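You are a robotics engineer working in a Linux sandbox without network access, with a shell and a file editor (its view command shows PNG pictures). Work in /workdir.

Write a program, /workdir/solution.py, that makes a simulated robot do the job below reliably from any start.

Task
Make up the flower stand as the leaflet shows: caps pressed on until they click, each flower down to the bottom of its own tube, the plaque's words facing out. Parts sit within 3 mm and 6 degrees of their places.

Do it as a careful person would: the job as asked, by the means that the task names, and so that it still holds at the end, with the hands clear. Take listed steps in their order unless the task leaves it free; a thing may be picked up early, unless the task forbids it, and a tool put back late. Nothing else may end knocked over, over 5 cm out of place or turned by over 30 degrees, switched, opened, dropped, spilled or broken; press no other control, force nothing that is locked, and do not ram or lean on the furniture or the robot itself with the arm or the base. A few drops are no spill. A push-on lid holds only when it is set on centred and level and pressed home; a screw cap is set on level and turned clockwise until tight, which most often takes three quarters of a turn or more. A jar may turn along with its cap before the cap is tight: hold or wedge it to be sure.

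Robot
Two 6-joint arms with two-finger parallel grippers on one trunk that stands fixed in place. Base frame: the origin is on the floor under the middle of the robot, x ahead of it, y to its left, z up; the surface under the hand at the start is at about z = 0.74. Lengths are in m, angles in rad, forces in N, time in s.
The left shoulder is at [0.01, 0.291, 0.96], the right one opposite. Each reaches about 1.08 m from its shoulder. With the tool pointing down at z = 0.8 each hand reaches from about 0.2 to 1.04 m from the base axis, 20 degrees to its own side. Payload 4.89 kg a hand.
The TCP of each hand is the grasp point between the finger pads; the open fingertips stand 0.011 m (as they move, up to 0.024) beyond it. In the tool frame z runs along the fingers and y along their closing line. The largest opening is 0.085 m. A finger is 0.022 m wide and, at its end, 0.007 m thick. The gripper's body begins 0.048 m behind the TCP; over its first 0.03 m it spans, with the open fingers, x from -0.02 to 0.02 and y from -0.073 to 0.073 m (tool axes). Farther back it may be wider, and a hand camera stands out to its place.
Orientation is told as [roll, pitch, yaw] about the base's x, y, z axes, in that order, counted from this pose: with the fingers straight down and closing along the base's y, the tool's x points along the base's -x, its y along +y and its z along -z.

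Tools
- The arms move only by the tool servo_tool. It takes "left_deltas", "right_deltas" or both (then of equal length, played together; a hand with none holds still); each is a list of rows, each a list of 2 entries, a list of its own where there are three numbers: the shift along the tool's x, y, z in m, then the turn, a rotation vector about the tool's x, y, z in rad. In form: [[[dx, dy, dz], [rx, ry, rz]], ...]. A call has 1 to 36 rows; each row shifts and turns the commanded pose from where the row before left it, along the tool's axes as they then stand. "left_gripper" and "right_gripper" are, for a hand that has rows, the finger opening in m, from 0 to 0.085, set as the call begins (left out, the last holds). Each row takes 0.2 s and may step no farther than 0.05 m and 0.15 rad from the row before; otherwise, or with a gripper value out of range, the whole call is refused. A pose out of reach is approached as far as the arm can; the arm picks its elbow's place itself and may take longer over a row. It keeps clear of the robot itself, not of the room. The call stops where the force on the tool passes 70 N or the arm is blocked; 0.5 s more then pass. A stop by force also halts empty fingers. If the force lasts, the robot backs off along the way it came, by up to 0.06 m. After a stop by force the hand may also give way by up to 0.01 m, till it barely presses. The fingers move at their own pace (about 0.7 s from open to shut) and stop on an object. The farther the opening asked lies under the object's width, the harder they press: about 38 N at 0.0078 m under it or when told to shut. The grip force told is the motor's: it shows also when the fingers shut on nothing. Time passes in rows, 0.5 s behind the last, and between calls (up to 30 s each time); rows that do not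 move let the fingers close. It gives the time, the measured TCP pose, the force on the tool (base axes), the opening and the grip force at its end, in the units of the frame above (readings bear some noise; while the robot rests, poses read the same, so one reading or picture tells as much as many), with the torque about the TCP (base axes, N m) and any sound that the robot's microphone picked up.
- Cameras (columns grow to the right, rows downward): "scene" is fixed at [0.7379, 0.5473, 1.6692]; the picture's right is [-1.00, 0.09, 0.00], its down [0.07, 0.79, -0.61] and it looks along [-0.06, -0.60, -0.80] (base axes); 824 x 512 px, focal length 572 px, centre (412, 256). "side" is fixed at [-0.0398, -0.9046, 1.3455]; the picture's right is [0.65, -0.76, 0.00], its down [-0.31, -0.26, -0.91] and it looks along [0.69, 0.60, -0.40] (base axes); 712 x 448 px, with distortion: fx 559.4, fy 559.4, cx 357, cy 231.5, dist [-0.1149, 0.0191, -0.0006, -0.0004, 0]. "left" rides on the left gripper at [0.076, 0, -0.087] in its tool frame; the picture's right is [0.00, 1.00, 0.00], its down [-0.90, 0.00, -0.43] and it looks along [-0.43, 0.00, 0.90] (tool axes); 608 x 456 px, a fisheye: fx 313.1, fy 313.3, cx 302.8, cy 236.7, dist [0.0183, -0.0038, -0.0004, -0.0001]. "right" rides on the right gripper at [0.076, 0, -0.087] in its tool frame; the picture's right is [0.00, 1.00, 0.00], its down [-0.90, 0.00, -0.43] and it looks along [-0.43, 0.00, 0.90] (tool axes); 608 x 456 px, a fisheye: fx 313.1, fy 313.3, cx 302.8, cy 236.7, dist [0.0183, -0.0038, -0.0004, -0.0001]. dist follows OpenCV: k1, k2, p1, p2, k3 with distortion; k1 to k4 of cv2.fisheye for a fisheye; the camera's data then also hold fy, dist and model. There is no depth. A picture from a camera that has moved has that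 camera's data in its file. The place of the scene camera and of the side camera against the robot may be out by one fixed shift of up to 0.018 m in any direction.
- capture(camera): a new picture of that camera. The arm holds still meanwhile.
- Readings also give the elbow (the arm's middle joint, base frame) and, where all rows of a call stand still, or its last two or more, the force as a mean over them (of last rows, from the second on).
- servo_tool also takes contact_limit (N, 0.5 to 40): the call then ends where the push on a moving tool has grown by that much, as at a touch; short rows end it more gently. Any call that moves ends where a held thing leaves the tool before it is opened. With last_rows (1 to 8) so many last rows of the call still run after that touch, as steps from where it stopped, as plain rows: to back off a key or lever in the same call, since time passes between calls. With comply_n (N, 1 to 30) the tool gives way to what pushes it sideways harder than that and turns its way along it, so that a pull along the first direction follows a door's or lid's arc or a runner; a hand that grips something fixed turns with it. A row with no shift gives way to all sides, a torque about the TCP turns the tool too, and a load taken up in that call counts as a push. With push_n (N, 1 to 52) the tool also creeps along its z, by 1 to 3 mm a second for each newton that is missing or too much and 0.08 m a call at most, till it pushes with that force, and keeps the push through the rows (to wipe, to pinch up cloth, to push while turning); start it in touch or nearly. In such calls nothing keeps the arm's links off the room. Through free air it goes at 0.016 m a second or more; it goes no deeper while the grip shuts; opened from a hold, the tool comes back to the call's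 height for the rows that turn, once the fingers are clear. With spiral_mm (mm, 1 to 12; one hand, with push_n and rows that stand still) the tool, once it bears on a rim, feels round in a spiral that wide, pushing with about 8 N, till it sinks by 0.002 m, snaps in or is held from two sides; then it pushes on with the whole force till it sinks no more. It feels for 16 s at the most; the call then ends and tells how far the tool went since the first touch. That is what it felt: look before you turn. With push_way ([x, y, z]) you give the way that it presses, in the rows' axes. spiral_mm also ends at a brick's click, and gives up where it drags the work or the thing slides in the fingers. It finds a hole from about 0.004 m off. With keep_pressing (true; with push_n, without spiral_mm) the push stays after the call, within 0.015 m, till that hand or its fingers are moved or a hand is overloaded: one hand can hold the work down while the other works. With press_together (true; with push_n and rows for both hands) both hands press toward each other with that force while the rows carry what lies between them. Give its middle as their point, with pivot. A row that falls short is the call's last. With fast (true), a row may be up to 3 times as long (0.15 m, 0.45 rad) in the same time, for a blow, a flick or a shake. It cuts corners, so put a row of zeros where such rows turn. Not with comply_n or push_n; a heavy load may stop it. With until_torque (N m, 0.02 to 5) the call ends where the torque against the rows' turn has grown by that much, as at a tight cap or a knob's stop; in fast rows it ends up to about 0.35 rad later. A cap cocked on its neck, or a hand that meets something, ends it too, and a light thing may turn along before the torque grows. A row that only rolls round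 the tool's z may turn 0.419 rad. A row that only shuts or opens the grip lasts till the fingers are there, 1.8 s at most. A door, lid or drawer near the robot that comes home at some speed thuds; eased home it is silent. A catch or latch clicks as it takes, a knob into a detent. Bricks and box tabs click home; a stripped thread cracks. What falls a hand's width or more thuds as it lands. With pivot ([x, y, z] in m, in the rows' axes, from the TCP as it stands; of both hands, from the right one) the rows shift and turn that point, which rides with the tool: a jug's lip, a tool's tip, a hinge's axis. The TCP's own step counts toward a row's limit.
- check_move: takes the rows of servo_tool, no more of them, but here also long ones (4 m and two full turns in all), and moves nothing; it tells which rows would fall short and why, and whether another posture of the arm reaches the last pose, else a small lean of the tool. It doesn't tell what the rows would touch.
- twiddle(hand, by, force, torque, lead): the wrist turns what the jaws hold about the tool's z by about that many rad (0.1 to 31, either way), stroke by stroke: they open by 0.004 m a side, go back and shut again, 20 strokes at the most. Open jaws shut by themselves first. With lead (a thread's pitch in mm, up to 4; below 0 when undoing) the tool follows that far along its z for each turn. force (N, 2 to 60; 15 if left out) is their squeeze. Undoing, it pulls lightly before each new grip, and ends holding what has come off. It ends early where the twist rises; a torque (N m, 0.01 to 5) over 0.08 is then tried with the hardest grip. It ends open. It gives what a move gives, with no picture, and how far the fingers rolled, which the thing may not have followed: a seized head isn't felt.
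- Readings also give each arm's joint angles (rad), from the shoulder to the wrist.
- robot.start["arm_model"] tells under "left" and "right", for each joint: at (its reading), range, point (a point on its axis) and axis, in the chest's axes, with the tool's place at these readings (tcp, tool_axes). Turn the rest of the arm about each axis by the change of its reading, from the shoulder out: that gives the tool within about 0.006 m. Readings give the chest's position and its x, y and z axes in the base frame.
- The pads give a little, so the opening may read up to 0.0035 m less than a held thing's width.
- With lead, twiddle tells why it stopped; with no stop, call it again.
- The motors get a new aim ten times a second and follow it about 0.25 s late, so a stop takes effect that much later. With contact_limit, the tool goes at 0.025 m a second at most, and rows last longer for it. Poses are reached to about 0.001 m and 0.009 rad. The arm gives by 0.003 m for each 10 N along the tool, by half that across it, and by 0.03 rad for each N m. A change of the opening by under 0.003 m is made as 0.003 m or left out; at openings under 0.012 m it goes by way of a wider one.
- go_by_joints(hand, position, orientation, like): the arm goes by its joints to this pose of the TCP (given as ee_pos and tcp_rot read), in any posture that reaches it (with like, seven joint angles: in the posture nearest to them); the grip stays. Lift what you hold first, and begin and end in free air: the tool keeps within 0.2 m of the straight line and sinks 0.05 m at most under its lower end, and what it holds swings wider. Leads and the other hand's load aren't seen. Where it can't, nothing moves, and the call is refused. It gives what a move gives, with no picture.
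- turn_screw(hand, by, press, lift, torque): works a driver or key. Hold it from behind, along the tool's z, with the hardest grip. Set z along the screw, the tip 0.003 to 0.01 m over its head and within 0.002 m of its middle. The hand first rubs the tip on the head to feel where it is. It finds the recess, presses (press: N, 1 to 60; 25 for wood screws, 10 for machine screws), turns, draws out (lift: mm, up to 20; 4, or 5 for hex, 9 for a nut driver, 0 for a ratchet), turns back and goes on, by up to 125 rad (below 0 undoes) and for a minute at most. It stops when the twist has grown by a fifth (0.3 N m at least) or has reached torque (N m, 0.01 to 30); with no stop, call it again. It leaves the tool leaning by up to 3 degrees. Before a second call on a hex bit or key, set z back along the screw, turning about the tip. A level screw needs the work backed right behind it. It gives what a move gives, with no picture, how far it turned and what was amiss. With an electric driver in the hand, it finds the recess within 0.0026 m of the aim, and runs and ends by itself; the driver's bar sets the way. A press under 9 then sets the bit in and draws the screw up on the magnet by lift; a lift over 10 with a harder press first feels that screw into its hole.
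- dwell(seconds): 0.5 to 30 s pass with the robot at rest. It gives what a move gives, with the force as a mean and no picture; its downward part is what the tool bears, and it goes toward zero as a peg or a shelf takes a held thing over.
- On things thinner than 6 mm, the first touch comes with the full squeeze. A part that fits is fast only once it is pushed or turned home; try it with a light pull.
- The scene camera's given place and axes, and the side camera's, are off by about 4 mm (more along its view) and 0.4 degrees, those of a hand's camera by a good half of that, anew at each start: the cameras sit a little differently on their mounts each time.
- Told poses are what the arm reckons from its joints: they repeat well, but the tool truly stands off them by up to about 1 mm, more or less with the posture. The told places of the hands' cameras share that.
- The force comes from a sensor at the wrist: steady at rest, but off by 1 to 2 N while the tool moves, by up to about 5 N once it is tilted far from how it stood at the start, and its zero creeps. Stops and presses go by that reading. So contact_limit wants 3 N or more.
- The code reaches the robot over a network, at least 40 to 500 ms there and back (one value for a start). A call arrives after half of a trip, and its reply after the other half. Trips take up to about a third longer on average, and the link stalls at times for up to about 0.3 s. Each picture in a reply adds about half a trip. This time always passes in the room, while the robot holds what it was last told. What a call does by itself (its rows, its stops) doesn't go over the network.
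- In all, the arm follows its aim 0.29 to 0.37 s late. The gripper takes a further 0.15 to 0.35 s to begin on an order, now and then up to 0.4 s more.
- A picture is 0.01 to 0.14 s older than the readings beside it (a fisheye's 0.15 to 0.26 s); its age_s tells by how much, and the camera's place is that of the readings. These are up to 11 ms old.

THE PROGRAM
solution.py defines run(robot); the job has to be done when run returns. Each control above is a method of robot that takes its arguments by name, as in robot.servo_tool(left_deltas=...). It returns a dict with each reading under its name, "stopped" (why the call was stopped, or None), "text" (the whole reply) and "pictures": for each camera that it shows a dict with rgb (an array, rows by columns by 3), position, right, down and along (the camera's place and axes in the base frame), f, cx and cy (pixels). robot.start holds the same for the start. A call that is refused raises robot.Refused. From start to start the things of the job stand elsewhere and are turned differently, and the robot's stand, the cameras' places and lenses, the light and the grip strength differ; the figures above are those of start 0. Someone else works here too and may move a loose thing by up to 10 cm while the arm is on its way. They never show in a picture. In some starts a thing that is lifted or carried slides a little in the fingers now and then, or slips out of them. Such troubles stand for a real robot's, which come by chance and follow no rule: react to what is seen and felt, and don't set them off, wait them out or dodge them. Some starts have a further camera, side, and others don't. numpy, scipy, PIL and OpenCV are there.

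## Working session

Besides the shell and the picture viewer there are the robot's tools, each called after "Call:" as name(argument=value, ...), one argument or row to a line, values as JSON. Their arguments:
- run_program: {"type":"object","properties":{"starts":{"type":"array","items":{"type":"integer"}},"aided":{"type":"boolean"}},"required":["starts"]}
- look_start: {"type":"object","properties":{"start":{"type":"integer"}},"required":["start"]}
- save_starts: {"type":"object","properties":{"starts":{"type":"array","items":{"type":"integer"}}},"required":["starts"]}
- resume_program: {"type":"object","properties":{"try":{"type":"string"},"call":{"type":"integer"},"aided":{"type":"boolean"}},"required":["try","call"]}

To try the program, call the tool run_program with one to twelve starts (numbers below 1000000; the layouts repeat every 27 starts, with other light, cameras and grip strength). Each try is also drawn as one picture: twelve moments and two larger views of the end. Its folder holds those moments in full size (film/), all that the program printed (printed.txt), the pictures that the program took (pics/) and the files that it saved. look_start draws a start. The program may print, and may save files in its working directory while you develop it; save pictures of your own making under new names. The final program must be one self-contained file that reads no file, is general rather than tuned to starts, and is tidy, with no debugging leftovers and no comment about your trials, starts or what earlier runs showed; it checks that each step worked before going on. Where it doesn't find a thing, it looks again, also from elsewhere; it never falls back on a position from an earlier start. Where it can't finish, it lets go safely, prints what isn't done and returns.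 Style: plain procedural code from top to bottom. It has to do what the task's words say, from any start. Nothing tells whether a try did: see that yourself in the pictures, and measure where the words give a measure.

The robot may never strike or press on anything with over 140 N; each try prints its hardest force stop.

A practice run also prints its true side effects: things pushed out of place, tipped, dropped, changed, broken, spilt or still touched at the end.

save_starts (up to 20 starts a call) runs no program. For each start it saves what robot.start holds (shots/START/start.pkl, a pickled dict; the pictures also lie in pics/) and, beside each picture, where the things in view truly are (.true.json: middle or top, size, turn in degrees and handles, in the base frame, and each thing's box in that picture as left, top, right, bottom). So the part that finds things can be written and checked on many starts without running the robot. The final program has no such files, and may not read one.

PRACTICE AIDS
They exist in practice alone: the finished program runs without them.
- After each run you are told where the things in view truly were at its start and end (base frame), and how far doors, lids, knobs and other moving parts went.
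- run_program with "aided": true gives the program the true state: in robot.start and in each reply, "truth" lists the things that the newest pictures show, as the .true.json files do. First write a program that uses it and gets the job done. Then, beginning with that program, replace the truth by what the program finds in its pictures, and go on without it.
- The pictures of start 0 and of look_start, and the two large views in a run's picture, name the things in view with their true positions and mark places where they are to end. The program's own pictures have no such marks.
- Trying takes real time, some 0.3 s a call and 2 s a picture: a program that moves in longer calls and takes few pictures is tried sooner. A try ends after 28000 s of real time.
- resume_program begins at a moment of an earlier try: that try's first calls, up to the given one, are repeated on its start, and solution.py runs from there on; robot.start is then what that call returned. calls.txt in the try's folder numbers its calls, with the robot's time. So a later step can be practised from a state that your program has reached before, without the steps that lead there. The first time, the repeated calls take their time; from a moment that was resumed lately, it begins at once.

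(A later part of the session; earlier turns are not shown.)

```bash
cd /workdir && cat src/f_stock.py src/g_plan.py
```

```text
# ------------------------------------------------------------------ taking stock

def sweep_table():
    """Pictures of the whole table from both hands."""
    for hand in HANDS:
        if S['things']:
            park(hand)
        open_wide(hand)
    spots = [(0.44, 0.47, 0.0), (0.65, 0.49, 0.0), (0.84, 0.48, 0.1), (0.81, 0.17, 0.1), (0.63, 0.16, 0.0), (0.44, 0.16, 0.0)]
    views = []
    for x, y, lean in spots:
        goals = {hand: tool_pose((x, y * SIDE[hand], 1.07), 0.0, lean) for hand in HANDS}
        play({hand: sweep(hand, S['aim'][hand], T) + [T] for hand, T in goals.items()})
        views += [look(hand) for hand in HANDS]
    return views


def words_seen(T, views):
    """How much the views speak for the words on the plaque's front at this pose: red lines on cream, not bare wood."""
    x, z = np.meshgrid(np.arange(-0.026, 0.026, 0.001), np.arange(-0.008, 0.02, 0.0005))
    face, total = apply(T, np.stack([x, np.full_like(x, -0.0015), z], -1)), 0.0
    for view in views:
        facing = unit(T[:3, 3] - camera_pose(view)[:3, 3]) @ T[:3, 1]
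        if facing > 0.15 and shows(view, 'usable', face).all():
            red, green, blue = np.log(light_at(view, project(view, face)).mean(1) + 0.01).T
            total += facing * (np.ptp(red + blue - 2 * green) + 0.5 - np.median(red - blue))
    return total


def facing_front(T, views):
    """The plaque's pose, turned so that its front is the face with the words."""
    return max((T, T @ turn(z=np.pi)), key=lambda P: words_seen(P, views))


def locate_base(views, known):
    """The base's pose, or None. It is sought at its place among the known things and anywhere; a bare base both ways round."""
    guesses = [thing['T'] for thing in known if thing['kind'] == 'base']
    fitted = [dict(thing, T=inv(guesses[0]) @ thing['T']) for thing in known if thing['slot'] is not None]
    T = search('base', *resting_poses('base')[0], np.random.default_rng(0))[1]
    near = [] if T is None else nearest_views(views, T[:3, 3], 6)
    if near:
        T = fit('base', T, near, freedom('base', 0.005, 0.1), (10, 6, 4), ())[0]
        ways = [P for P in (T, T @ turn(z=np.pi)) if not fitted or P[:3, 0] @ guesses[0][:3, 0] > 0]
        guesses += [P @ shift(x, y) for P in ways for x in (0, -0.01, 0.01, -0.02, 0.02) for y in (0, -0.008)]
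    best = (0.45, None)
    for T in guesses:
        near = nearest_views(views, T[:3, 3], 6)
        if near and (best[0] < 0.8 or not known):
            solids = solids_of([dict(thing, T=T @ thing['T']) for thing in fitted])
            T, support = fit('base', T, near, freedom('base', 0.004, 0.03), (), (8, 5, 3, 2), solids)
            best = max(best, (support, T), key=lambda item: item[0])
    print('  base found', round(best[0], 2))
    return best[1]


def list_leaflet(T, views):
    """Lists the leaflet, which stands on its level foot near the pose T, and what is behind it."""
    (rest, height), = resting_poses('leaflet')
    for _ in range(3):
        T = fit('leaflet', T, views, freedom('leaflet', 0.004, 0.01), (), (8, 4, 2))[0]
        foot = apply(T, (0, 0, -0.157))
        T = at_height(frame(foot, UP, np.cross(UP, T[:3, 0])) @ rest @ shift(z=0.157), TABLE + height)
    account_for('leaflet', T)
    account_for('backdrop', frame(foot, UP, EX))


def list_fixtures(views):
    """Lists the leaflet, the base, and the parts that are fitted to the base."""
    known = S['things']
    S['things'] = screens()
    tally(views)
    leaflet = S['things'][0]['T'] if S['things'] else find('leaflet', views)
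    S['things'] = []
    if leaflet is not None:
        list_leaflet(leaflet, views)
    base = locate_base(views, known)
    if base is None:
        S['things'] = known or S['things']
        gather_obstacles()
        raise Trouble('the base was not found')
    old = next((thing['T'] for thing in known if thing['kind'] == 'base'), base)
    account_for('base', base)
    for thing in known:
        if thing['slot'] is not None:
            account_for(thing['kind'], base @ inv(old) @ thing['T'], thing['slot'])


def missing(kind):
    """How many parts of a kind are not on the list."""
    return sum(entry[0] == kind for entry in SLOTS) - sum(thing['kind'] == kind for thing in S['things'])


def take_stock(views):
    """Lists all that the views show."""
    list_fixtures(views)
    S['views'] = views
    for kind in PARTS:
        for _ in range(missing(kind)):
            T = find('holder', views) if kind == 'plaque' else None
            if T is not None:
                account_for('block', T)
            else:
                T = find(kind, views)
            if T is None:
                break
            account_for(kind, facing_front(T, views) if kind == 'plaque' else T)
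    print('  missing', [kind for kind in PARTS if missing(kind)])
    for kind in filter(missing, FLOWERS):  # it may stand on its head, with a stem too thin to be carved out
        columns = ndimage.binary_dilation(ndimage.uniform_filter(S['votes'][kind][:, :, :10], 3).max(2) > 22, iterations=5)
        S['empty'][columns], S['seen'][columns] = False, 2
    gather_obstacles()


def views_of_base(hand):
    """Pictures of the base from nearby, with the wrist turned three ways."""
    views = []
    park(OTHER[hand])
    for yaw in (-1.6, 0.0, 1.6):
        poses = [tool_pose(base_pose()[:3, 3] + (-back, 0.02 * SIDE[hand], up), yaw)
                 for up in (0.16, 0.2, 0.26) for back in (0.0, 0.04, 0.08)]
        T = next((T for T in poses if ease(hand, T) > 0.2 and room_gap(hand, T) > 0.018), None)
        if T is not None:
            travel(hand, T)
            views.append(look(hand))
    return views


def views_from_elsewhere(views):
    """Pictures of the places that the sweep shows badly: the far side of the table, behind the leaflet and round the base."""
    targets = [np.array([0.95, y, TABLE]) for y in (-0.55, -0.3, 0.3, 0.55)] + [apply(base_pose(), (0, y, -0.024)) for y in (-0.07, 0.07)]
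    targets += [apply(thing['T'], (x, 0.1, 0)) for thing in loose('backdrop') for x in (-0.2, 0.2)]
    solids, more = solids_of(S['things']), []
    for target in sorted(targets * 2, key=lambda spot: (spot[1] > 0, abs(spot[1]))):
        sights = np.array([unit(camera_pose(view)[:3, 3] - target) for view in nearest_views(views + more, target, 8)] + [UP])

        def rate(eye):
            sight = eye - target
            return 3 * norm(sight) + 2 * (sights @ unit(sight)).max() + 9 * hidden(eye, target[None] + 0.02 * UP, solids)[0]

        hand = 'left' if target[1] > 0 else 'right'
        park(OTHER[hand])
        path = viewpoint(hand, target, rate, (0.26, 0.33))
        if path and apart(path[-1], S['aim'][hand])[0] > 0.01:
            move(hand, path)
            more.append(look(hand))
    return more


def survey():
    """Looks the table over and lists what is on it. The first time, it also finds how the cameras sit."""
    views = sweep_table()
    if not S['calibrated']:
        list_fixtures(views)
        calibrate(views, base_pose())
        take_stock(views)
        views += views_of_base('left') + views_of_base('right')
        calibrate(views, base_pose())
        S['calibrated'] = True
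    take_stock(views)
    if any(missing(kind) for kind in PARTS):
        take_stock(views + views_from_elsewhere(views))


def shift_stand(base):
    """Takes the base, and all that is fitted to it, to be at a new pose."""
    change = base @ inv(base_pose())
    for thing in S['things']:
        if thing['kind'] == 'base' or thing['slot'] is not None:
            thing['T'] = change @ thing['T']


def find_base_again(hand):
    """Looks for the base round its last place with one hand, while the other holds a part."""
    views = []
    for dx, dy in ((-0.08, -0.1), (0.04, -0.1), (0.04, 0.1), (-0.08, 0.1)):
        T = raised(hand, tool_pose(base_pose()[:3, 3] + (dx, dy, 0)), 1.06)
        path = route(hand, T) if arms_gap(hand, T) > 0 else None
        if path:
            move(hand, path)
            views.append(look(hand))
    known = {key: S[key] for key in ('things', 'empty', 'seen')}
    S['things'] = screens()
    tally(views)
    base = locate_base(views, known['things'])
    S.update(known)
    if base is None:
        raise Trouble('the base was not found')
    shift_stand(base)
    gather_obstacles()


# ------------------------------------------------------------------ choosing a hold

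def pinch(kind, width):
    """The opening at which the fingers come to rest on a part; a cap gives."""
    return 0.018 if kind == 'cap' else width


def pinches(kind):
    """Where a part may be pinched: the closing direction, the width, the place, how far the fingertips pass it,
    the tool's angles to the part's axis in degrees, and a cost."""
    if kind in FLOWERS:
        stem, neck, _, width = FLOWERS[kind]
        ways = [(EY, 0.005, z * UP, 0.008, range(45, 160, 15), 0.2 + 3 * (stem - z)) for z in (0.02, 0.05, 0.08, 0.11)]
        for lean in range(50, 80, 5):
            slope, half = math.tan(math.radians(90 - lean)), 0.012 / math.sin(math.radians(lean))
            highest = min(neck - half - slope * width / 2 - 0.003, stem - half - 0.003)
            ways += [(EY, 0.005, (highest - back) * UP, 0.008, [lean], 0.0) for back in (0.0, 0.012, 0.026)]
        return ways
    return {'post': [(EX, 0.018, 0.014 * UP, 0.012, range(-90, 91, 15), 0.0), (EY, 0.048, 0.012 * UP, 0.012, range(-90, 91, 15), 0.15)],
            'plaque': [(EY, 0.003, 0.015 * UP, 0.011, range(-30, 31, 10), 0.0)],
            'rail': [(EY, 0.048, x * EX, 0.0045, range(-30, 31, 10), 8 * x) for x in (0.0, 0.031, 0.062)],
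            'tube': [(EY, 0.025, 0.044 * UP, 0.011, range(-60, 61, 15), 0.0), (EY, 0.025, 0.02 * UP, 0.008, range(45, 140, 15), 0.2),
                     (EY, 0.025, -0.02 * UP, 0.008, range(45, 140, 15), 0.2)],
            'cap': [(EY, 0.031, 0 * UP, 0.0055, range(-180, 180, 15), 0.0)]}[kind]


def holds(kind):
    """Ways to hold a part: the tool's pose in the part's frame, the width between the fingers, and a cost."""
    out = []
    for (closing, width, place, depth, leans, cost), side in itertools.product(pinches(kind), (1, -1)):
        palm = hand_boxes(width)[4:]
        for lean in np.radians(leans):
            G = frame(place, -turn(*closing * lean)[:3, 2], side * closing) @ shift(z=depth - fingertip(pinch(kind, width)))
            if box_distance(apply(inv(G), SHAPES[kind]['skin']), palm).min() > 0.0015:
                out.append((G, width, cost))
    return out


def between_pads(thing, T, width):
    """Whether the pads, short of their rims, would close on the thing with the tool at T."""
    tip = fingertip(pinch(thing['kind'], width))
    space = np.array([[(-0.009, -width / 2 - 0.001, tip - 0.03), (0.009, width / 2 + 0.001, tip - 0.003)]])
    return box_distance(apply(inv(T) @ thing['T'], SHAPES[thing['kind']]['skin']), space).min() < 0


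def ranked(hand, poses, steepest):
    """The poses that the arm reaches, each with a cost, the cheapest first."""
    out = []
    for T in poses[-poses[:, 2, 2] > math.cos(steepest)]:
        comfort = ease(hand, T)
        if comfort > 0.05:
            out.append((angle(T[:3, 2], -UP) ** 2 + 0.5 * (1 - comfort) ** 2 + 0.02 * abs(arm_solution(hand, T)[0][5]), T))
    return sorted(out, key=lambda item: item[0])


def clearest(hand, choices, openings, rise, aslant=False):
    """The best of the ranked poses once the room round the open fingers counts: cost, pose, opening and the way out.

    The way out is upward or, where aslant allows it, back along the fingers.
    """
    best = (np.inf, None, None, None)
    for cost, T in choices:
        if cost >= best[0]:
            break
        for width in np.minimum(openings, WIDE) if arm_gap(hand, T) > 0.002 else ():
            boxes = hand_boxes(width)
            gap = min(solid_gap(T, boxes), lowest(T, boxes[-3:]) - TABLE - 0.005)
            for way in (UP, -T[:3, 2])[:1 + aslant] if gap > 0.0015 else ():
                total = cost + 0.6 * max(0.0, 1 - gap / 0.012) ** 2 + 10 * (min(openings[0], WIDE) - width) + 0.3 * (way is not UP)
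                out = [shift(*share * rise * way) @ T for share in (0.25, 0.5, 1.0)]
                if (total < best[0] and ease(hand, out[-1]) > 0 and all(solid_gap(P, boxes) > 0.0015 for P in out)
                        and arms_gap(hand, out[-1], rest_pose(OTHER[hand])) > 0.02):
                    best = (total, T, width, way)
    return best


def free_places(kind):
    """Poses in which a part may be laid down where the table is clear and in easy reach."""
    spots = np.array([(x, y, TABLE + 0.01) for x in np.arange(0.38, 0.8, 0.03) for y in np.arange(-0.5, 0.5, 0.03)])
    room = S['obstacles'].query(spots)[0]
    merit = np.minimum(room, 0.15) - 0.1 * np.abs(spots[:, 0] - 0.55) - 0.05 * np.abs(spots[:, 1])
    middle, poses = SHAPES[kind]['skin'].mean(0) * (kind not in FLOWERS) + 0.1 * UP * (kind in FLOWERS), []
    for _ in range(4):
        spot = spots[np.argmax(merit)]
        merit[norm(spots - spot) < 0.16] = -1
        for (rest, height), yaw in itertools.product(laying_poses(kind), np.arange(8) * np.pi / 4):
            T = turn(z=yaw) @ rest
            T = placed(T, np.r_[spot[:2] - apply(T, middle)[:2], TABLE + height])
            if solid_gap(T, SHAPES[kind]['boxes']) > 0.015:
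                poses.append(T)
    return np.array(poses).reshape(-1, 4, 4)


def laying_poses(kind):
    """The ways in which a part is laid down. A cap that is let go on its rim, well tilted, drops the right way up."""
    if kind in FLOWERS:
        _, neck, length, width = FLOWERS[kind]
        return [(turn(y=np.pi / 2 - width / (neck + length)), 0.003)]
    if kind == 'cap':
        return [(np.eye(4), 0.007), (turn(y=0.7), 0.016)]
    return resting_poses(kind)[{'post': np.s_[:], 'tube': np.s_[1:]}.get(kind, np.s_[:1])]


def shortfall(kind, G):
    """How far over its seat a part must be let go for the fingers to clear the cap; a flower slides down the rest."""
    return max(0.0, FLOWER_DEPTH + 0.003 - lowest(G, hand_boxes(0.005)[:2])) if kind in FLOWERS else 0.0


def blinding(hand, T):
    """A cost for leaving the other hand no view: this one reaches in from its side, or much as when it found none."""
    return 0.4 * max(0.0, SIDE[hand] * T[1, 2]) ** 2 + sum(other == hand and P[:3, 2] @ T[:3, 2] > 0.8 for other, P in S['blind'])


def puts_for(hand, kind, G, slot, places):
    """The ranked tool poses that bring a part, held by G, into its slot, or else to one of the places."""
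    alike = np.array(SHAPES[kind]['alike'])
    if slot is None:
        return ranked(hand, (places[:, None] @ alike @ G).reshape(-1, 4, 4), 1.25 if kind == 'cap' else 1.0)
    short = shortfall(kind, G)
    puts = ranked(hand, shift(z=short) @ seat(slot) @ alike @ G, 0.6 if kind == 'cap' else 1.4)
    puts = [(cost + 25 * short + blinding(hand, T), T) for cost, T in puts if short < 0.036]
    return sorted(puts, key=lambda item: item[0])


def best_put(hand, kind, puts, width, slot):
    if slot is None:
        puts = [(cost, T) for cost, T in puts if lowest(T, hand_boxes(pinch(kind, width))[:2]) > TABLE - 0.003]
    return clearest(hand, puts, [width + 0.012], 0.03 if slot is None else SLOTS[slot][2] + 0.02)[:2]


def repeats(hand, T):
    """How often a pick like this one has been repeated in the work on the present slot."""
    return max(0, sum(other == hand and norm((P - T)[:3, 3]) < 0.03 and P[:3, 1] @ T[:3, 1] > 0.9 for other, P in S['tried']) - 1)


def plan_move(thing, slot, hands=HANDS):
    """The best hand and hold for taking a thing into a slot, or with no slot to a free place; None if there is none."""
    kind, alike = thing['kind'], np.array(SHAPES[thing['kind']]['alike'])
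    gather_obstacles()
    places = free_places(kind) if slot is None else None
    gather_obstacles(thing)
    options = []
    for G, width, cost in holds(kind):
        tips = hand_boxes(pinch(kind, width))[:2]
        poses = [shift(z=max(0.0, TABLE + 0.0015 - lowest(T, tips))) @ T for T in thing['T'] @ alike @ G if T[2, 2] < -0.25]
        poses = np.array([T for T in poses if between_pads(thing, T, width)]).reshape(-1, 4, 4)
        for hand in hands:
            picks = sorted(((price + 0.3 * repeats(hand, T), T) for price, T in ranked(hand, poses, 1.3)), key=lambda item: item[0])
            puts = puts_for(hand, kind, G, slot, places) if picks else []
            if puts:
                options.append((cost + picks[0][0] + puts[0][0], cost, hand, width, picks, puts))
    best = None
    for bound, cost, hand, width, picks, puts in sorted(options, key=lambda option: option[0]):
        if best and bound >= best['cost']:
            break
        pick_cost, pick, wide, way = clearest(hand, picks, [width + 0.024, width + 0.014, width + 0.007], 0.05, kind in (*FLOWERS, 'cap'))
        cost += pick_cost + (best_put(hand, kind, puts, width, slot)[0] if pick is not None else 0.0)
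        if cost < (best['cost'] if best else np.inf):
            best = dict(cost=cost, hand=hand, pick=pick, width=width, opening=wide, way=way)
    gather_obstacles()
    return best


def plan_by_head(thing):
    """How to get at a flower's head from where the hand has most room; None if there is no way.

    The open fingers go round the head of a flower that lies; the shut fingers go over the head of one that stands on it.
    """
    _, neck, length, width = FLOWERS[thing['kind']]
    middle, stalk = apply(thing['T'], (neck + length) / 2 * UP), apply(thing['T'], np.linspace(0, neck, 30)[:, None] * UP)
    hand, dice = 'left' if middle[1] > 0 else 'right', np.random.default_rng(0)
    lies = abs(thing['T'][2, 2]) < 0.5
    wide, over = (width + 0.008, 0.0) if lies else (0.0, width / 2 + 0.011)
    boxes = hand_boxes(wide) - [0.08 * UP, 0 * UP]  # with the way in and out
    low, high = np.array([-1.9, 0.0, -4.0, 0.0, -0.005]), np.array([1.9, 1.3, 4.0, 0.01, 0.005])

    def pose(heading, lean, roll, depth, aside):
        return tool_pose(middle, heading, lean) @ shift(-over, 0, depth - fingertip(wide)) @ turn(z=roll) @ shift(x=aside)

    def room(T):
        if ease(hand, T) < 0.1:
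            return -1.0
        return min(solid_gap(T, boxes), arm_gap(hand, T), lowest(T, boxes) - TABLE - 0.003,
                   box_distance(apply(inv(T), stalk), boxes).min() - 0.004)

    def merit(choice):
        T = pose(*choice)
        return min(0.008, room(T)) + 0.6 * choice[3] - 0.3 * abs(choice[4]) - 0.006 * lies * abs(T[:3, 1] @ thing['T'][:3, 2])

    gather_obstacles(thing)
    choices = dice.uniform(low, high, (3000, 5))
    for spread in np.geomspace(0.04, 0.005, 8):
        best = np.array(sorted(choices, key=merit, reverse=True)[:15])
        choices = np.vstack([best, np.clip(np.tile(best, (15, 1)) + dice.normal(0, spread, (225, 5)) * (high - low), low, high)])
    pick = pose(*best[0])
    gap = room(pick)
    print('  head', round(gap * 1000, 1), np.degrees(best[0][:3]).round(), (best[0][3:] * 1000).round(1))
    gather_obstacles()
    return dict(cost=0.0, hand=hand, pick=pick, width=width, opening=wide, way=-pick[:3, 2]) if gap > -0.004 else None


def plan_nudge(thing):
    """The hand and pose for setting shut fingertips on top of a part, and the way to slide it into the open; None if there is none."""
    T, boxes = thing['T'], SHAPES[thing['kind']]['boxes']
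    inner = apply(T, box_points(0.4 * boxes[:1].mean(1) + 0.6 * boxes[:1], 0.015, False))
    eye = inner.mean(0) + 10 * UP
    spots = eye + (inner - eye) * first_hit(eye, inner, [(T, boxes)])[:, None]
    hand, options = 'left' if eye[1] > 0 else 'right', []
    gather_obstacles(thing)
    for heading in np.arange(16) * np.pi / 8:
        way = apply(turn(z=heading), 0.06 * EX)
        slides = [shift(*share * way) for share in (0.0, 0.3, 0.6, 1.0)]
        room = sum(solid_gap(D @ T, boxes) for D in slides) - 0.1 * norm((eye + way)[:2] - (0.6, 0))
        options.append((room, way, slides))
    plan = None
    for _, way, slides in sorted(options, key=lambda option: -option[0])[:4]:
        poses = np.array([tool_pose(spot + fingertip(0.0) * UP, yaw) for spot in spots for yaw in np.arange(8) * np.pi / 4])
        choices = [(cost + 10 * norm(np.cross((P[:3, 3] - inner.mean(0)) * (1, 1, 0), unit(way))), P) for cost, P in ranked(hand, poses, 0.1)
                   if all(solid_gap(D @ P, hand_boxes(0.0)) > 0.002 and ease(hand, D @ P) > 0 for D in slides)]
        pose = clearest(hand, sorted(choices, key=lambda item: item[0]), [0.0], 0.05)[1]
        if pose is not None:
            plan = hand, pose, way
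            break
    gather_obstacles()
    return plan


def plan_put(hand, slot):
    """The tool pose that brings the held part into a slot, or with no slot to a free place; None if there is none."""
    kind, in_hand, width = (S['held'][hand][key] for key in ('kind', 'in_hand', 'width'))
    puts = puts_for(hand, kind, inv(in_hand), slot, free_places(kind) if slot is None else None)
    return best_put(hand, kind, puts, width, slot)[1]
```

```bash
cd /workdir && sed -n 1,400p src/h_handle.py
```

```text
# ------------------------------------------------------------------ picking up and putting down

def inspect(hand, thing, pick):
    """Looks at a thing from three places over the pick pose and fits its pose anew."""
    kind, views = thing['kind'], []
    for sideways in ((0.06, 0.04), (-0.06, -0.04), (0.0,)):
        poses = [raised(hand, shift(*way * distance + pick[:3, 1] * y) @ pick, 0.0)
                 for way in (UP, -pick[:3, 2], unit(UP - EX - pick[:3, 2])) for distance in (0.07, 0.1, 0.14) for y in sideways]
        T = next((T for T in poses if ease(hand, T) > 0 and min(room_gap(hand, T), room_to_grip(T)) > 0.012), None)
        if T is not None:
            travel(hand, T)
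            open_wide(hand)
            views.append(look(hand))
    if not views:
        raise Trouble('no room to look at the %s' % kind)
    others = solids_of([other for other in S['things'] if other is not thing])
    rough = () if kind in ('plaque', 'tube') else (10, 5)
    guesses = [thing['T']] + [thing['T'] @ turn(x=np.pi)] * int(kind == 'tube' and thing['T'][2, 2] < 0.7)
    fits = [fit(kind, T, views, freedom(kind, 0.002, 0.03), rough, (4, 2.5, 1.5), others) for T in guesses]
    T, support = max(fits, key=lambda item: item[1])
    print('  look', kind, [round(s, 2) for _, s in fits], (np.array(apart(T, thing['T'])) * 1000).round(1))
    if support < 0.4 or apart(T, thing['T'])[0] > 0.02:
        raise Trouble('the %s is not where it was seen' % kind)
    thing['T'] = facing_front(T, S['views'] + views) if kind == 'plaque' else level_frame(kind, T)
    for view in views:
        carve(view, 0.18)


def grip_is_right(hand, kind, width):
    """Whether the fingers have come to rest on a part of this width."""
    over = opening(hand) - pinch(kind, width)
    if kind in FLOWERS:
        return -0.0025 < over < 0.002 and reading(hand, 'gripper_force') > 2
    return -0.004 < over < (0.016 if kind == 'cap' else 0.003) and opening(hand) > 0.001


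def still_held(hand):
    held = S['held'][hand]
    return bool(held) and grip_is_right(hand, held['kind'], held['width'])


def squared(kind, in_hand):
    """A part's pose in the tool's frame once the pads have turned and centred it between them."""
    closing = in_hand[1, :3]
    face = unit(closing * (1, 1, 0)) if SHAPES[kind]['barrel'] else np.round(closing)
    spot = apply(inv(in_hand), (0, 0, 0.015))
    spot = spot * UP if SHAPES[kind]['barrel'] else spot - face * (spot @ face)
    in_hand = shift(*apply(in_hand, spot) * (1, 0, 1)) @ swing(in_hand[:3, :3] @ face, EY) @ placed(in_hand, np.zeros(3)) @ shift(*-spot)
    return frame(in_hand[:3, 3], in_hand[:3, 2], EY) if SHAPES[kind]['barrel'] else in_hand


def close_on(hand, kind, width):
    """Closes the fingers on a part; tells whether they have it."""
    if kind not in FLOWERS:
        set_grip(hand, 0.0)
        return grip_is_right(hand, kind, width)
    if width > 0.02:  # on a flower's head, in steps until the fingers press lightly
        for stage in np.arange(width - 0.003, 0.022, -0.0035):
            set_grip(hand, stage)
            print('  stage', round(stage * 1000, 1), round(opening(hand) * 1000, 1), reading(hand, 'gripper_force'))
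            if reading(hand, 'gripper_force') > 1.4:
                return True
        return False
    for stage in STEM_GRIP[opening(hand) < STEM_GRIP[0] + 0.005:]:
        if reading(hand, 'gripper_force') > 3 and opening(hand) > 0.0065:
            return False
        set_grip(hand, stage)
    play({hand: [S['aim'][hand]] * 2})
    return grip_is_right(hand, kind, width)


def still_there(hand, thing):
    """Whether one more picture shows a thing at its listed place."""
    kind, view = thing['kind'], look(hand)
    others = solids_of([other for other in S['things'] if other is not thing])
    shown = len(find_edges(view, SHAPES[kind], thing['T'], 3, False, others))
    support = fit(kind, thing['T'], [view], freedom(kind, 0.001, 0.01), (), (6, 4, 2.5), others)[1]
    print('  there', shown, round(support, 2))
    return shown < 20 or support > (0.55 if kind == 'rail' else 0.3)


def reach_for(hand, thing, plan):
    """Brings the open fingers round a thing and closes them. Tells whether they have it; if not, they draw back."""
    kind, pick, way = thing['kind'], plan['pick'], plan['way']
    print('  plan', hand, round(plan['cost'], 2), pick[:3, 3].round(3), round(np.degrees(angle(pick[:3, 2], -UP))), round(plan['opening'], 3), way.round(1))
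    before = shift(*0.04 * way) @ pick
    if kind in FLOWERS:
        set_grip(hand, 0.0)  # from shut, the fingers go to small openings most exactly
    set_grip(hand, plan['opening'])
    travel(hand, before)
    settle(hand, before, np.zeros(3), 0.0008)
    if feel(hand, ((pick - measured(hand))[:3, 3] @ way) * way, 5, 0.005):
        play({hand: [shift(*0.001 * way) @ S['aim'][hand]]})
    if (measured(hand) - pick)[:3, 3] @ way < 0.004 and still_there(hand, thing):
        taken = close_on(hand, kind, plan['width'])
        print('  grip', round(opening(hand) * 1000, 1), reading(hand, 'gripper_force'))
        if taken:
            return True
        set_grip(hand, plan['opening'])
    straight(hand, before)
    return False


def lift(hand):
    """Lifts what was just taken: straight up, unless the leaflet or the arm's reach is in the way. Tells whether it came free."""
    path = steps(S['aim'][hand], shift(z=0.05) @ S['aim'][hand], 0.005)
    swept = np.vstack([apply(P, box_points(boxes, 0.01)) for T in path[2:] for P, boxes in robot_solids(hand, T)])
    if ease(hand, path[-1]) < -0.1 or any(box_distance(apply(inv(T), swept), boxes).min() < 0.002 for T, boxes in solids_of(loose('leaflet'))):
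        path = climb_out(hand, path[0])
        print('  climb', len(path))
    return not play({hand: path}, contact_limit=10)


def pick_up(thing, plan, slot):
    """Looks at a thing closely, takes it and lifts it. Gives the hand."""
    kind, hand = thing['kind'], plan['hand']
    park(OTHER[hand])
    for _ in range(3):
        S['tried'].append((hand, plan['pick']))
        inspect(hand, thing, plan['pick'])
        plan = plan_move(thing, slot, [hand]) or plan_move(thing, None, [hand])
        if not plan:
            raise Trouble('no way to take hold of the %s' % kind)
        if reach_for(hand, thing, plan):
            break
    else:
        raise Trouble('the %s is not in the fingers' % kind)
    in_hand = squared(kind, inv(measured(hand)) @ thing['T'])
    S['held'][hand] = dict(kind=kind, in_hand=in_hand, as_taken=in_hand, width=plan['width'])
    drop_from_list(thing)
    gather_obstacles()
    if not lift(hand):
        let_go(hand)
        raise Trouble('the %s does not come free' % kind)
    if not still_held(hand):
        raise Trouble('the %s has left the fingers' % kind)
    return hand


def holder():
    return next((hand for hand in HANDS if S['held'][hand]), None)


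def part_pose(hand):
    return measured(hand) @ S['held'][hand]['in_hand']


def let_go(hand):
    """Opens the fingers a little and draws the hand back."""
    width = S['held'][hand]['width']
    S['held'][hand] = None
    set_grip(hand, min(WIDE, width + 0.012))
    straight(hand, S['aim'][hand] @ shift(z=-0.045), 0.012)


def put_down(hand):
    """Lays the held part down on a free piece of the table."""
    kind = S['held'][hand]['kind']
    put = plan_put(hand, None)
    if put is None:
        raise Trouble('no place to put the %s down' % kind)
    print('  put down', put[:3, 3].round(3), round(np.degrees(angle(put[:3, 2], -UP))))
    travel(hand, shift(z=0.03) @ put)
    feel(hand, -0.03 * UP, 3)
    T = part_pose(hand)
    let_go(hand)
    if kind == 'cap':
        T = shift(*T[:2, 3], TABLE + 0.007)
    account_for(kind, T)
    gather_obstacles()


def distance_from(thing, T, boxes):
    return box_distance(apply(inv(T) @ thing['T'], SHAPES[thing['kind']]['skin']), boxes).min()


def make_room(T, boxes, reach, spare):
    """Sets aside the nearest loose part within reach of the posed boxes, but none of the kind spare. Tells whether it did."""
    things = [thing for kind in PARTS if kind not in ('tube', 'plaque', spare) for thing in loose(kind)]
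    for thing in sorted(things, key=lambda thing: distance_from(thing, T, boxes)):
        plan = plan_move(thing, None) if distance_from(thing, T, boxes) < reach else None
        if plan:
            print('  aside', thing['kind'])
            put_down(pick_up(thing, plan, None))
            return True
    return False


def drag(hand, length):
    """Takes the hand back just over the table, by the length or as far as any way is clear."""
    T, paths = S['aim'][hand], []
    least = min(room_gap(hand, T), 0.008) - 0.001
    for veer in (0.0, -0.25, 0.25, -0.5, 0.5):
        back = apply(turn(z=veer), unit(-T[:3, 2] * (1, 1, 0)))
        path = steps(T, shift(*length * (back + 0.05 * UP)) @ T, 0.005)
        paths.append([T, *itertools.takewhile(lambda P: ease(hand, P) > 0 and room_gap(hand, P) >= least, path)])
    end = max(paths, key=len)[-1]
    for _ in range(3):
        try:
            play({hand: steps(S['aim'][hand], end, 0.005)}, contact_limit=8)
            return
        except Trouble as trouble:  # a head that has only turned between the pads is still held
            print('TROUBLE', trouble, reading(hand, 'gripper_force'))
            if reading(hand, 'gripper_force') < 1:
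                return


def draw_out(thing):
    """Drags a flower whose stem is out of reach some way into the open by its head, and looks anew. Tells whether it could try."""
    plan = plan_by_head(thing)
    if plan:
        park(OTHER[plan['hand']])
        inspect(plan['hand'], thing, plan['pick'])
        plan = plan_by_head(thing)
    if not plan:
        return False
    hand = plan['hand']
    if not plan['opening']:
        set_grip(hand, 0.0)
        travel(hand, shift(*0.05 * plan['way']) @ plan['pick'])
        feel(hand, -0.05 * plan['way'], 5, 0.005)
        feel(hand, -0.01 * UP, 3, 0.003)
    if not plan['opening'] or reach_for(hand, thing, plan):
        drop_from_list(thing)
        gather_obstacles()
        drag(hand, 0.1 if plan['opening'] else 0.06)
        print('  drawn', (measured(hand) - plan['pick'])[:3, 3].round(3), reading(hand, 'gripper_force'))
        set_grip(hand, plan['opening'])
    survey()
    return True


def nudge(thing):
    """Slides a part that is hemmed in some way into the open under a light press, and looks anew. Tells whether it could try."""
    plan = plan_nudge(thing) if thing['kind'] != 'tube' or thing['T'][2, 2] < 0.7 else None
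    if plan:
        hand, pose, way = plan
        print('  nudge', pose[:3, 3].round(3), way.round(3))
        park(OTHER[hand])
        set_grip(hand, 0.0)
        travel(hand, shift(z=0.03) @ pose)
        if feel(hand, -0.036 * UP, 3, 0.003):
            play({hand: [shift(z=-0.001) @ S['aim'][hand]]})
            print('  bears', reading(hand, 'force'))
            feel(hand, way, 10)
            print('  slid', reading(hand, 'force'))
        feel(hand, 0.04 * UP, 10)
        survey()
    return bool(plan)


def set_out():
    """Lays down anew, in the open, the parts that would be hard to get at once the stand is in the way."""
    for kind, slot in {entry[0]: slot for slot, entry in enumerate(SLOTS)}.items():
        for thing in loose(kind) if kind in ('rail', 'cap', *FLOWERS) else ():
            listed = S['things']
            S['things'] = listed + [dict(kind=SLOTS[k][0], T=seat(k), slot=k) for k in range(slot)]
            later = plan_move(thing, None)
            S['things'] = listed
            now = None if later and later['cost'] < 0.5 else plan_move(thing, None)
            if now and (not later or later['cost'] > now['cost'] + 0.4):
                print('  early', kind, round(now['cost'], 2), later and round(later['cost'], 2))
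                put_down(pick_up(thing, now, None))


def best_plan(kind, slot):
    """The loose part of a kind that is best taken next, with its plan; one that lies on the stand comes first."""
    plans = [(thing, plan) for thing in loose(kind) if (plan := plan_move(thing, slot))]
    return min(plans, key=lambda item: item[1]['cost'] - 9 * (distance_from(item[0], base_pose(), ENVELOPE) < 0.004), default=None)


def fetch(slot):
    """Takes a part for the slot in a hold that lets it go in. What is in the way, or lies badly, is laid down anew first."""
    kind, relaid = SLOTS[slot][0], False
    for _ in range(7):
        if not loose(kind):
            raise Trouble('no loose %s was found' % kind)
        if make_room(base_pose(), ENVELOPE, 0.004, kind):
            continue
        goal, choice = slot, best_plan(kind, slot)
        if not choice:
            if relaid and make_room(base_pose(), ENVELOPE, 0.07, kind):
                continue
            goal, choice = None, best_plan(kind, None)
        if not choice:
            if any(make_room(thing['T'], SHAPES[kind]['boxes'], 0.06, kind) for thing in loose(kind)):
                continue
            if kind in FLOWERS and draw_out(loose(kind)[0]) or any(nudge(thing) for thing in loose(kind)):
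                continue
            raise Trouble('no way to take hold of the %s' % kind)
        doubtful = kind == 'cap' and choice[0]['T'][2, 3] > TABLE + 0.011
        hand = pick_up(*choice, goal)
        if not doubtful and plan_put(hand, slot) is not None:
            return hand
        put_down(hand)
        relaid = True
    raise Trouble('no hold was found that lets the %s go in' % kind)


# ------------------------------------------------------------------ measuring a part over its place

def mate_of(slot):
    """The fitted part that the part for this slot goes into, unless that is the base."""
    kind, place = SLOTS[slot][:2]
    wanted = {'tube': 'rail', 'cap': 'tube', **dict.fromkeys(FLOWERS, 'cap')}.get(kind)
    return next((in_slot(k) for k, entry in enumerate(SLOTS) if entry[0] == wanted and entry[1][0] in (place[0], 0)), None)


def leading_end(kind):
    """The middle of the end that goes in first, in the frame of the part as it is to stand."""
    return SHAPES[kind]['boxes'][:, 0, 2].min() * UP


def nearest_alike(kind, goal, T):
    """Of the poses that look like goal, the one nearest to T."""
    if SHAPES[kind]['barrel']:
        return placed(swing(T[:3, 2], goal[:3, 2]) @ T, goal[:3, 3])
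    return min((goal @ F for F in SHAPES[kind]['alike']), key=lambda G: apart(G, T)[1])


def standing(leave_out=None):
    return solids_of([thing for thing in S['things'] if thing['kind'] != 'base' and thing is not leave_out])


def views_on_base(part):
    """A picture from each hand, with its pose set right by what it shows of the base; none if the base has gone.

    The stand is taken to be where the hand that holds a part sees it.
    """
    views = [look(hand) for hand in HANDS]
    seen = {view['hand']: fit('base', base_pose(), [view], [0.0015] * 3 + [0.002, 0.002, 0.01], (), (6, 3, 2, 1.5), standing() + part)
            for view in views}
    print('  base', [(round(s, 2), ((T - base_pose())[:3, 3] * 1000).round(1).tolist()) for T, s in seen.values()])
    judge = holder() if holder() and seen[holder()][1] > 0.6 else max(HANDS, key=lambda hand: seen[hand][1])
    best, support = seen[judge]
    if support < 0.5:
        return []
    if judge == holder() or apart(best, base_pose())[0] > 0.003 or apart(best, base_pose())[1] > 0.01:
        shift_stand(frame(np.r_[best[:2, 3], base_pose()[2, 3]], UP, best[:3, 1]))
    return [dict(view, tool=base_pose() @ inv(T) @ view['tool']) if support > 0.4 else view
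            for view, (T, support) in zip(views, seen.values())]


def watch(hand, target, level, solids, ahead=()):
    """Brings a hand's camera to where it sees a place past the solids, looking as nearly along level as it can.

    Tells whether there is such a view.
    """
    level = unit(level * (1, 1, 0))
    spots = target + 0.012 * np.array([UP, 2 * UP, UP + np.cross(level, UP), UP - np.cross(level, UP), 0.3 * UP])

    def rate(eye):
        sight = eye - target
        return (3 * norm(sight) + 1.5 * (1 - abs(unit(sight) @ level)) ** 2
                + hidden(eye, spots + 0.028 * unit(sight), solids).mean())

    path = viewpoint(hand, target, rate, (0.18, 0.22, 0.27, 0.33), ahead)
    if path is None:
        print('  no watcher')
        return False
    move(hand, path)
    if room_to_grip(path[-1]) > 0.012 and arms_gap(hand, path[-1]) > 0.04:
        open_wide(hand)
    return True


def bloom_offset(kind, T, views):
    """How much higher than in the pose T the pictures show a flower's head; None if they do not show it."""
    head = SHAPES[kind]['boxes'][2]
    points = box_points(head[None], 0.004, False)
    points = apply(T, points[norm((points - head.mean(0)) / (head[1] - head[0])) < 0.52])
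    views = [view for view in views if shows(view, 'usable', points).mean() > 0.8]
    heights = np.arange(-0.03, 0.12, 0.002)
    shares = sum(shows(view, kind, points + heights[:, None, None] * UP).mean(1) for view in views)
    if not views or shares.max() < 0.3 * len(views):
        return None
    print('  bloom', len(views), round(shares.max() / len(views), 2), round(1000 * heights[shares > 0.9 * shares.max()].mean(), 1))
    return heights[shares > 0.9 * shares.max()].mean()


def fit_in_hand(hand, views):
    """Fits the held part's pose to the views. The pads leave it free only to slide and to pivot between them."""
    held, tool = S['held'][hand], measured(hand)
    kind, closing = held['kind'], np.abs(held['in_hand'][1, :3]) > 0.7
    sigma = np.r_[np.where(closing, 0.001, 0.003), np.where(closing, 0.05, 0.008)]
    sigma[5] = 1e-6 if SHAPES[kind]['barrel'] else sigma[5]
    rough = () if kind in ('plaque', 'tube') else (14, 7)

    def fitted(in_hand):
        return fit(kind, tool @ in_hand, views, sigma, rough, (5, 3, 2, 1.5), standing())

    guess = tool @ held['in_hand']
    T, support = fitted(held['as_taken'])
    if kind == 'rail':
        spans, enough = (np.arange(-0.104, 0.11, 0.008), (0,), (0, -0.1, 0.1)), 0.72
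    else:
        spans, enough = ((0, -0.006, 0.006), (0, 0.006, 0.012), (0, -0.1, 0.1, -0.2, 0.2)), 0.62
    slides = [shift(z=z + 0.015) @ turn(y=pivot) @ shift(x, 0, -0.015) for x, z, pivot in itertools.product(*spans)]
```

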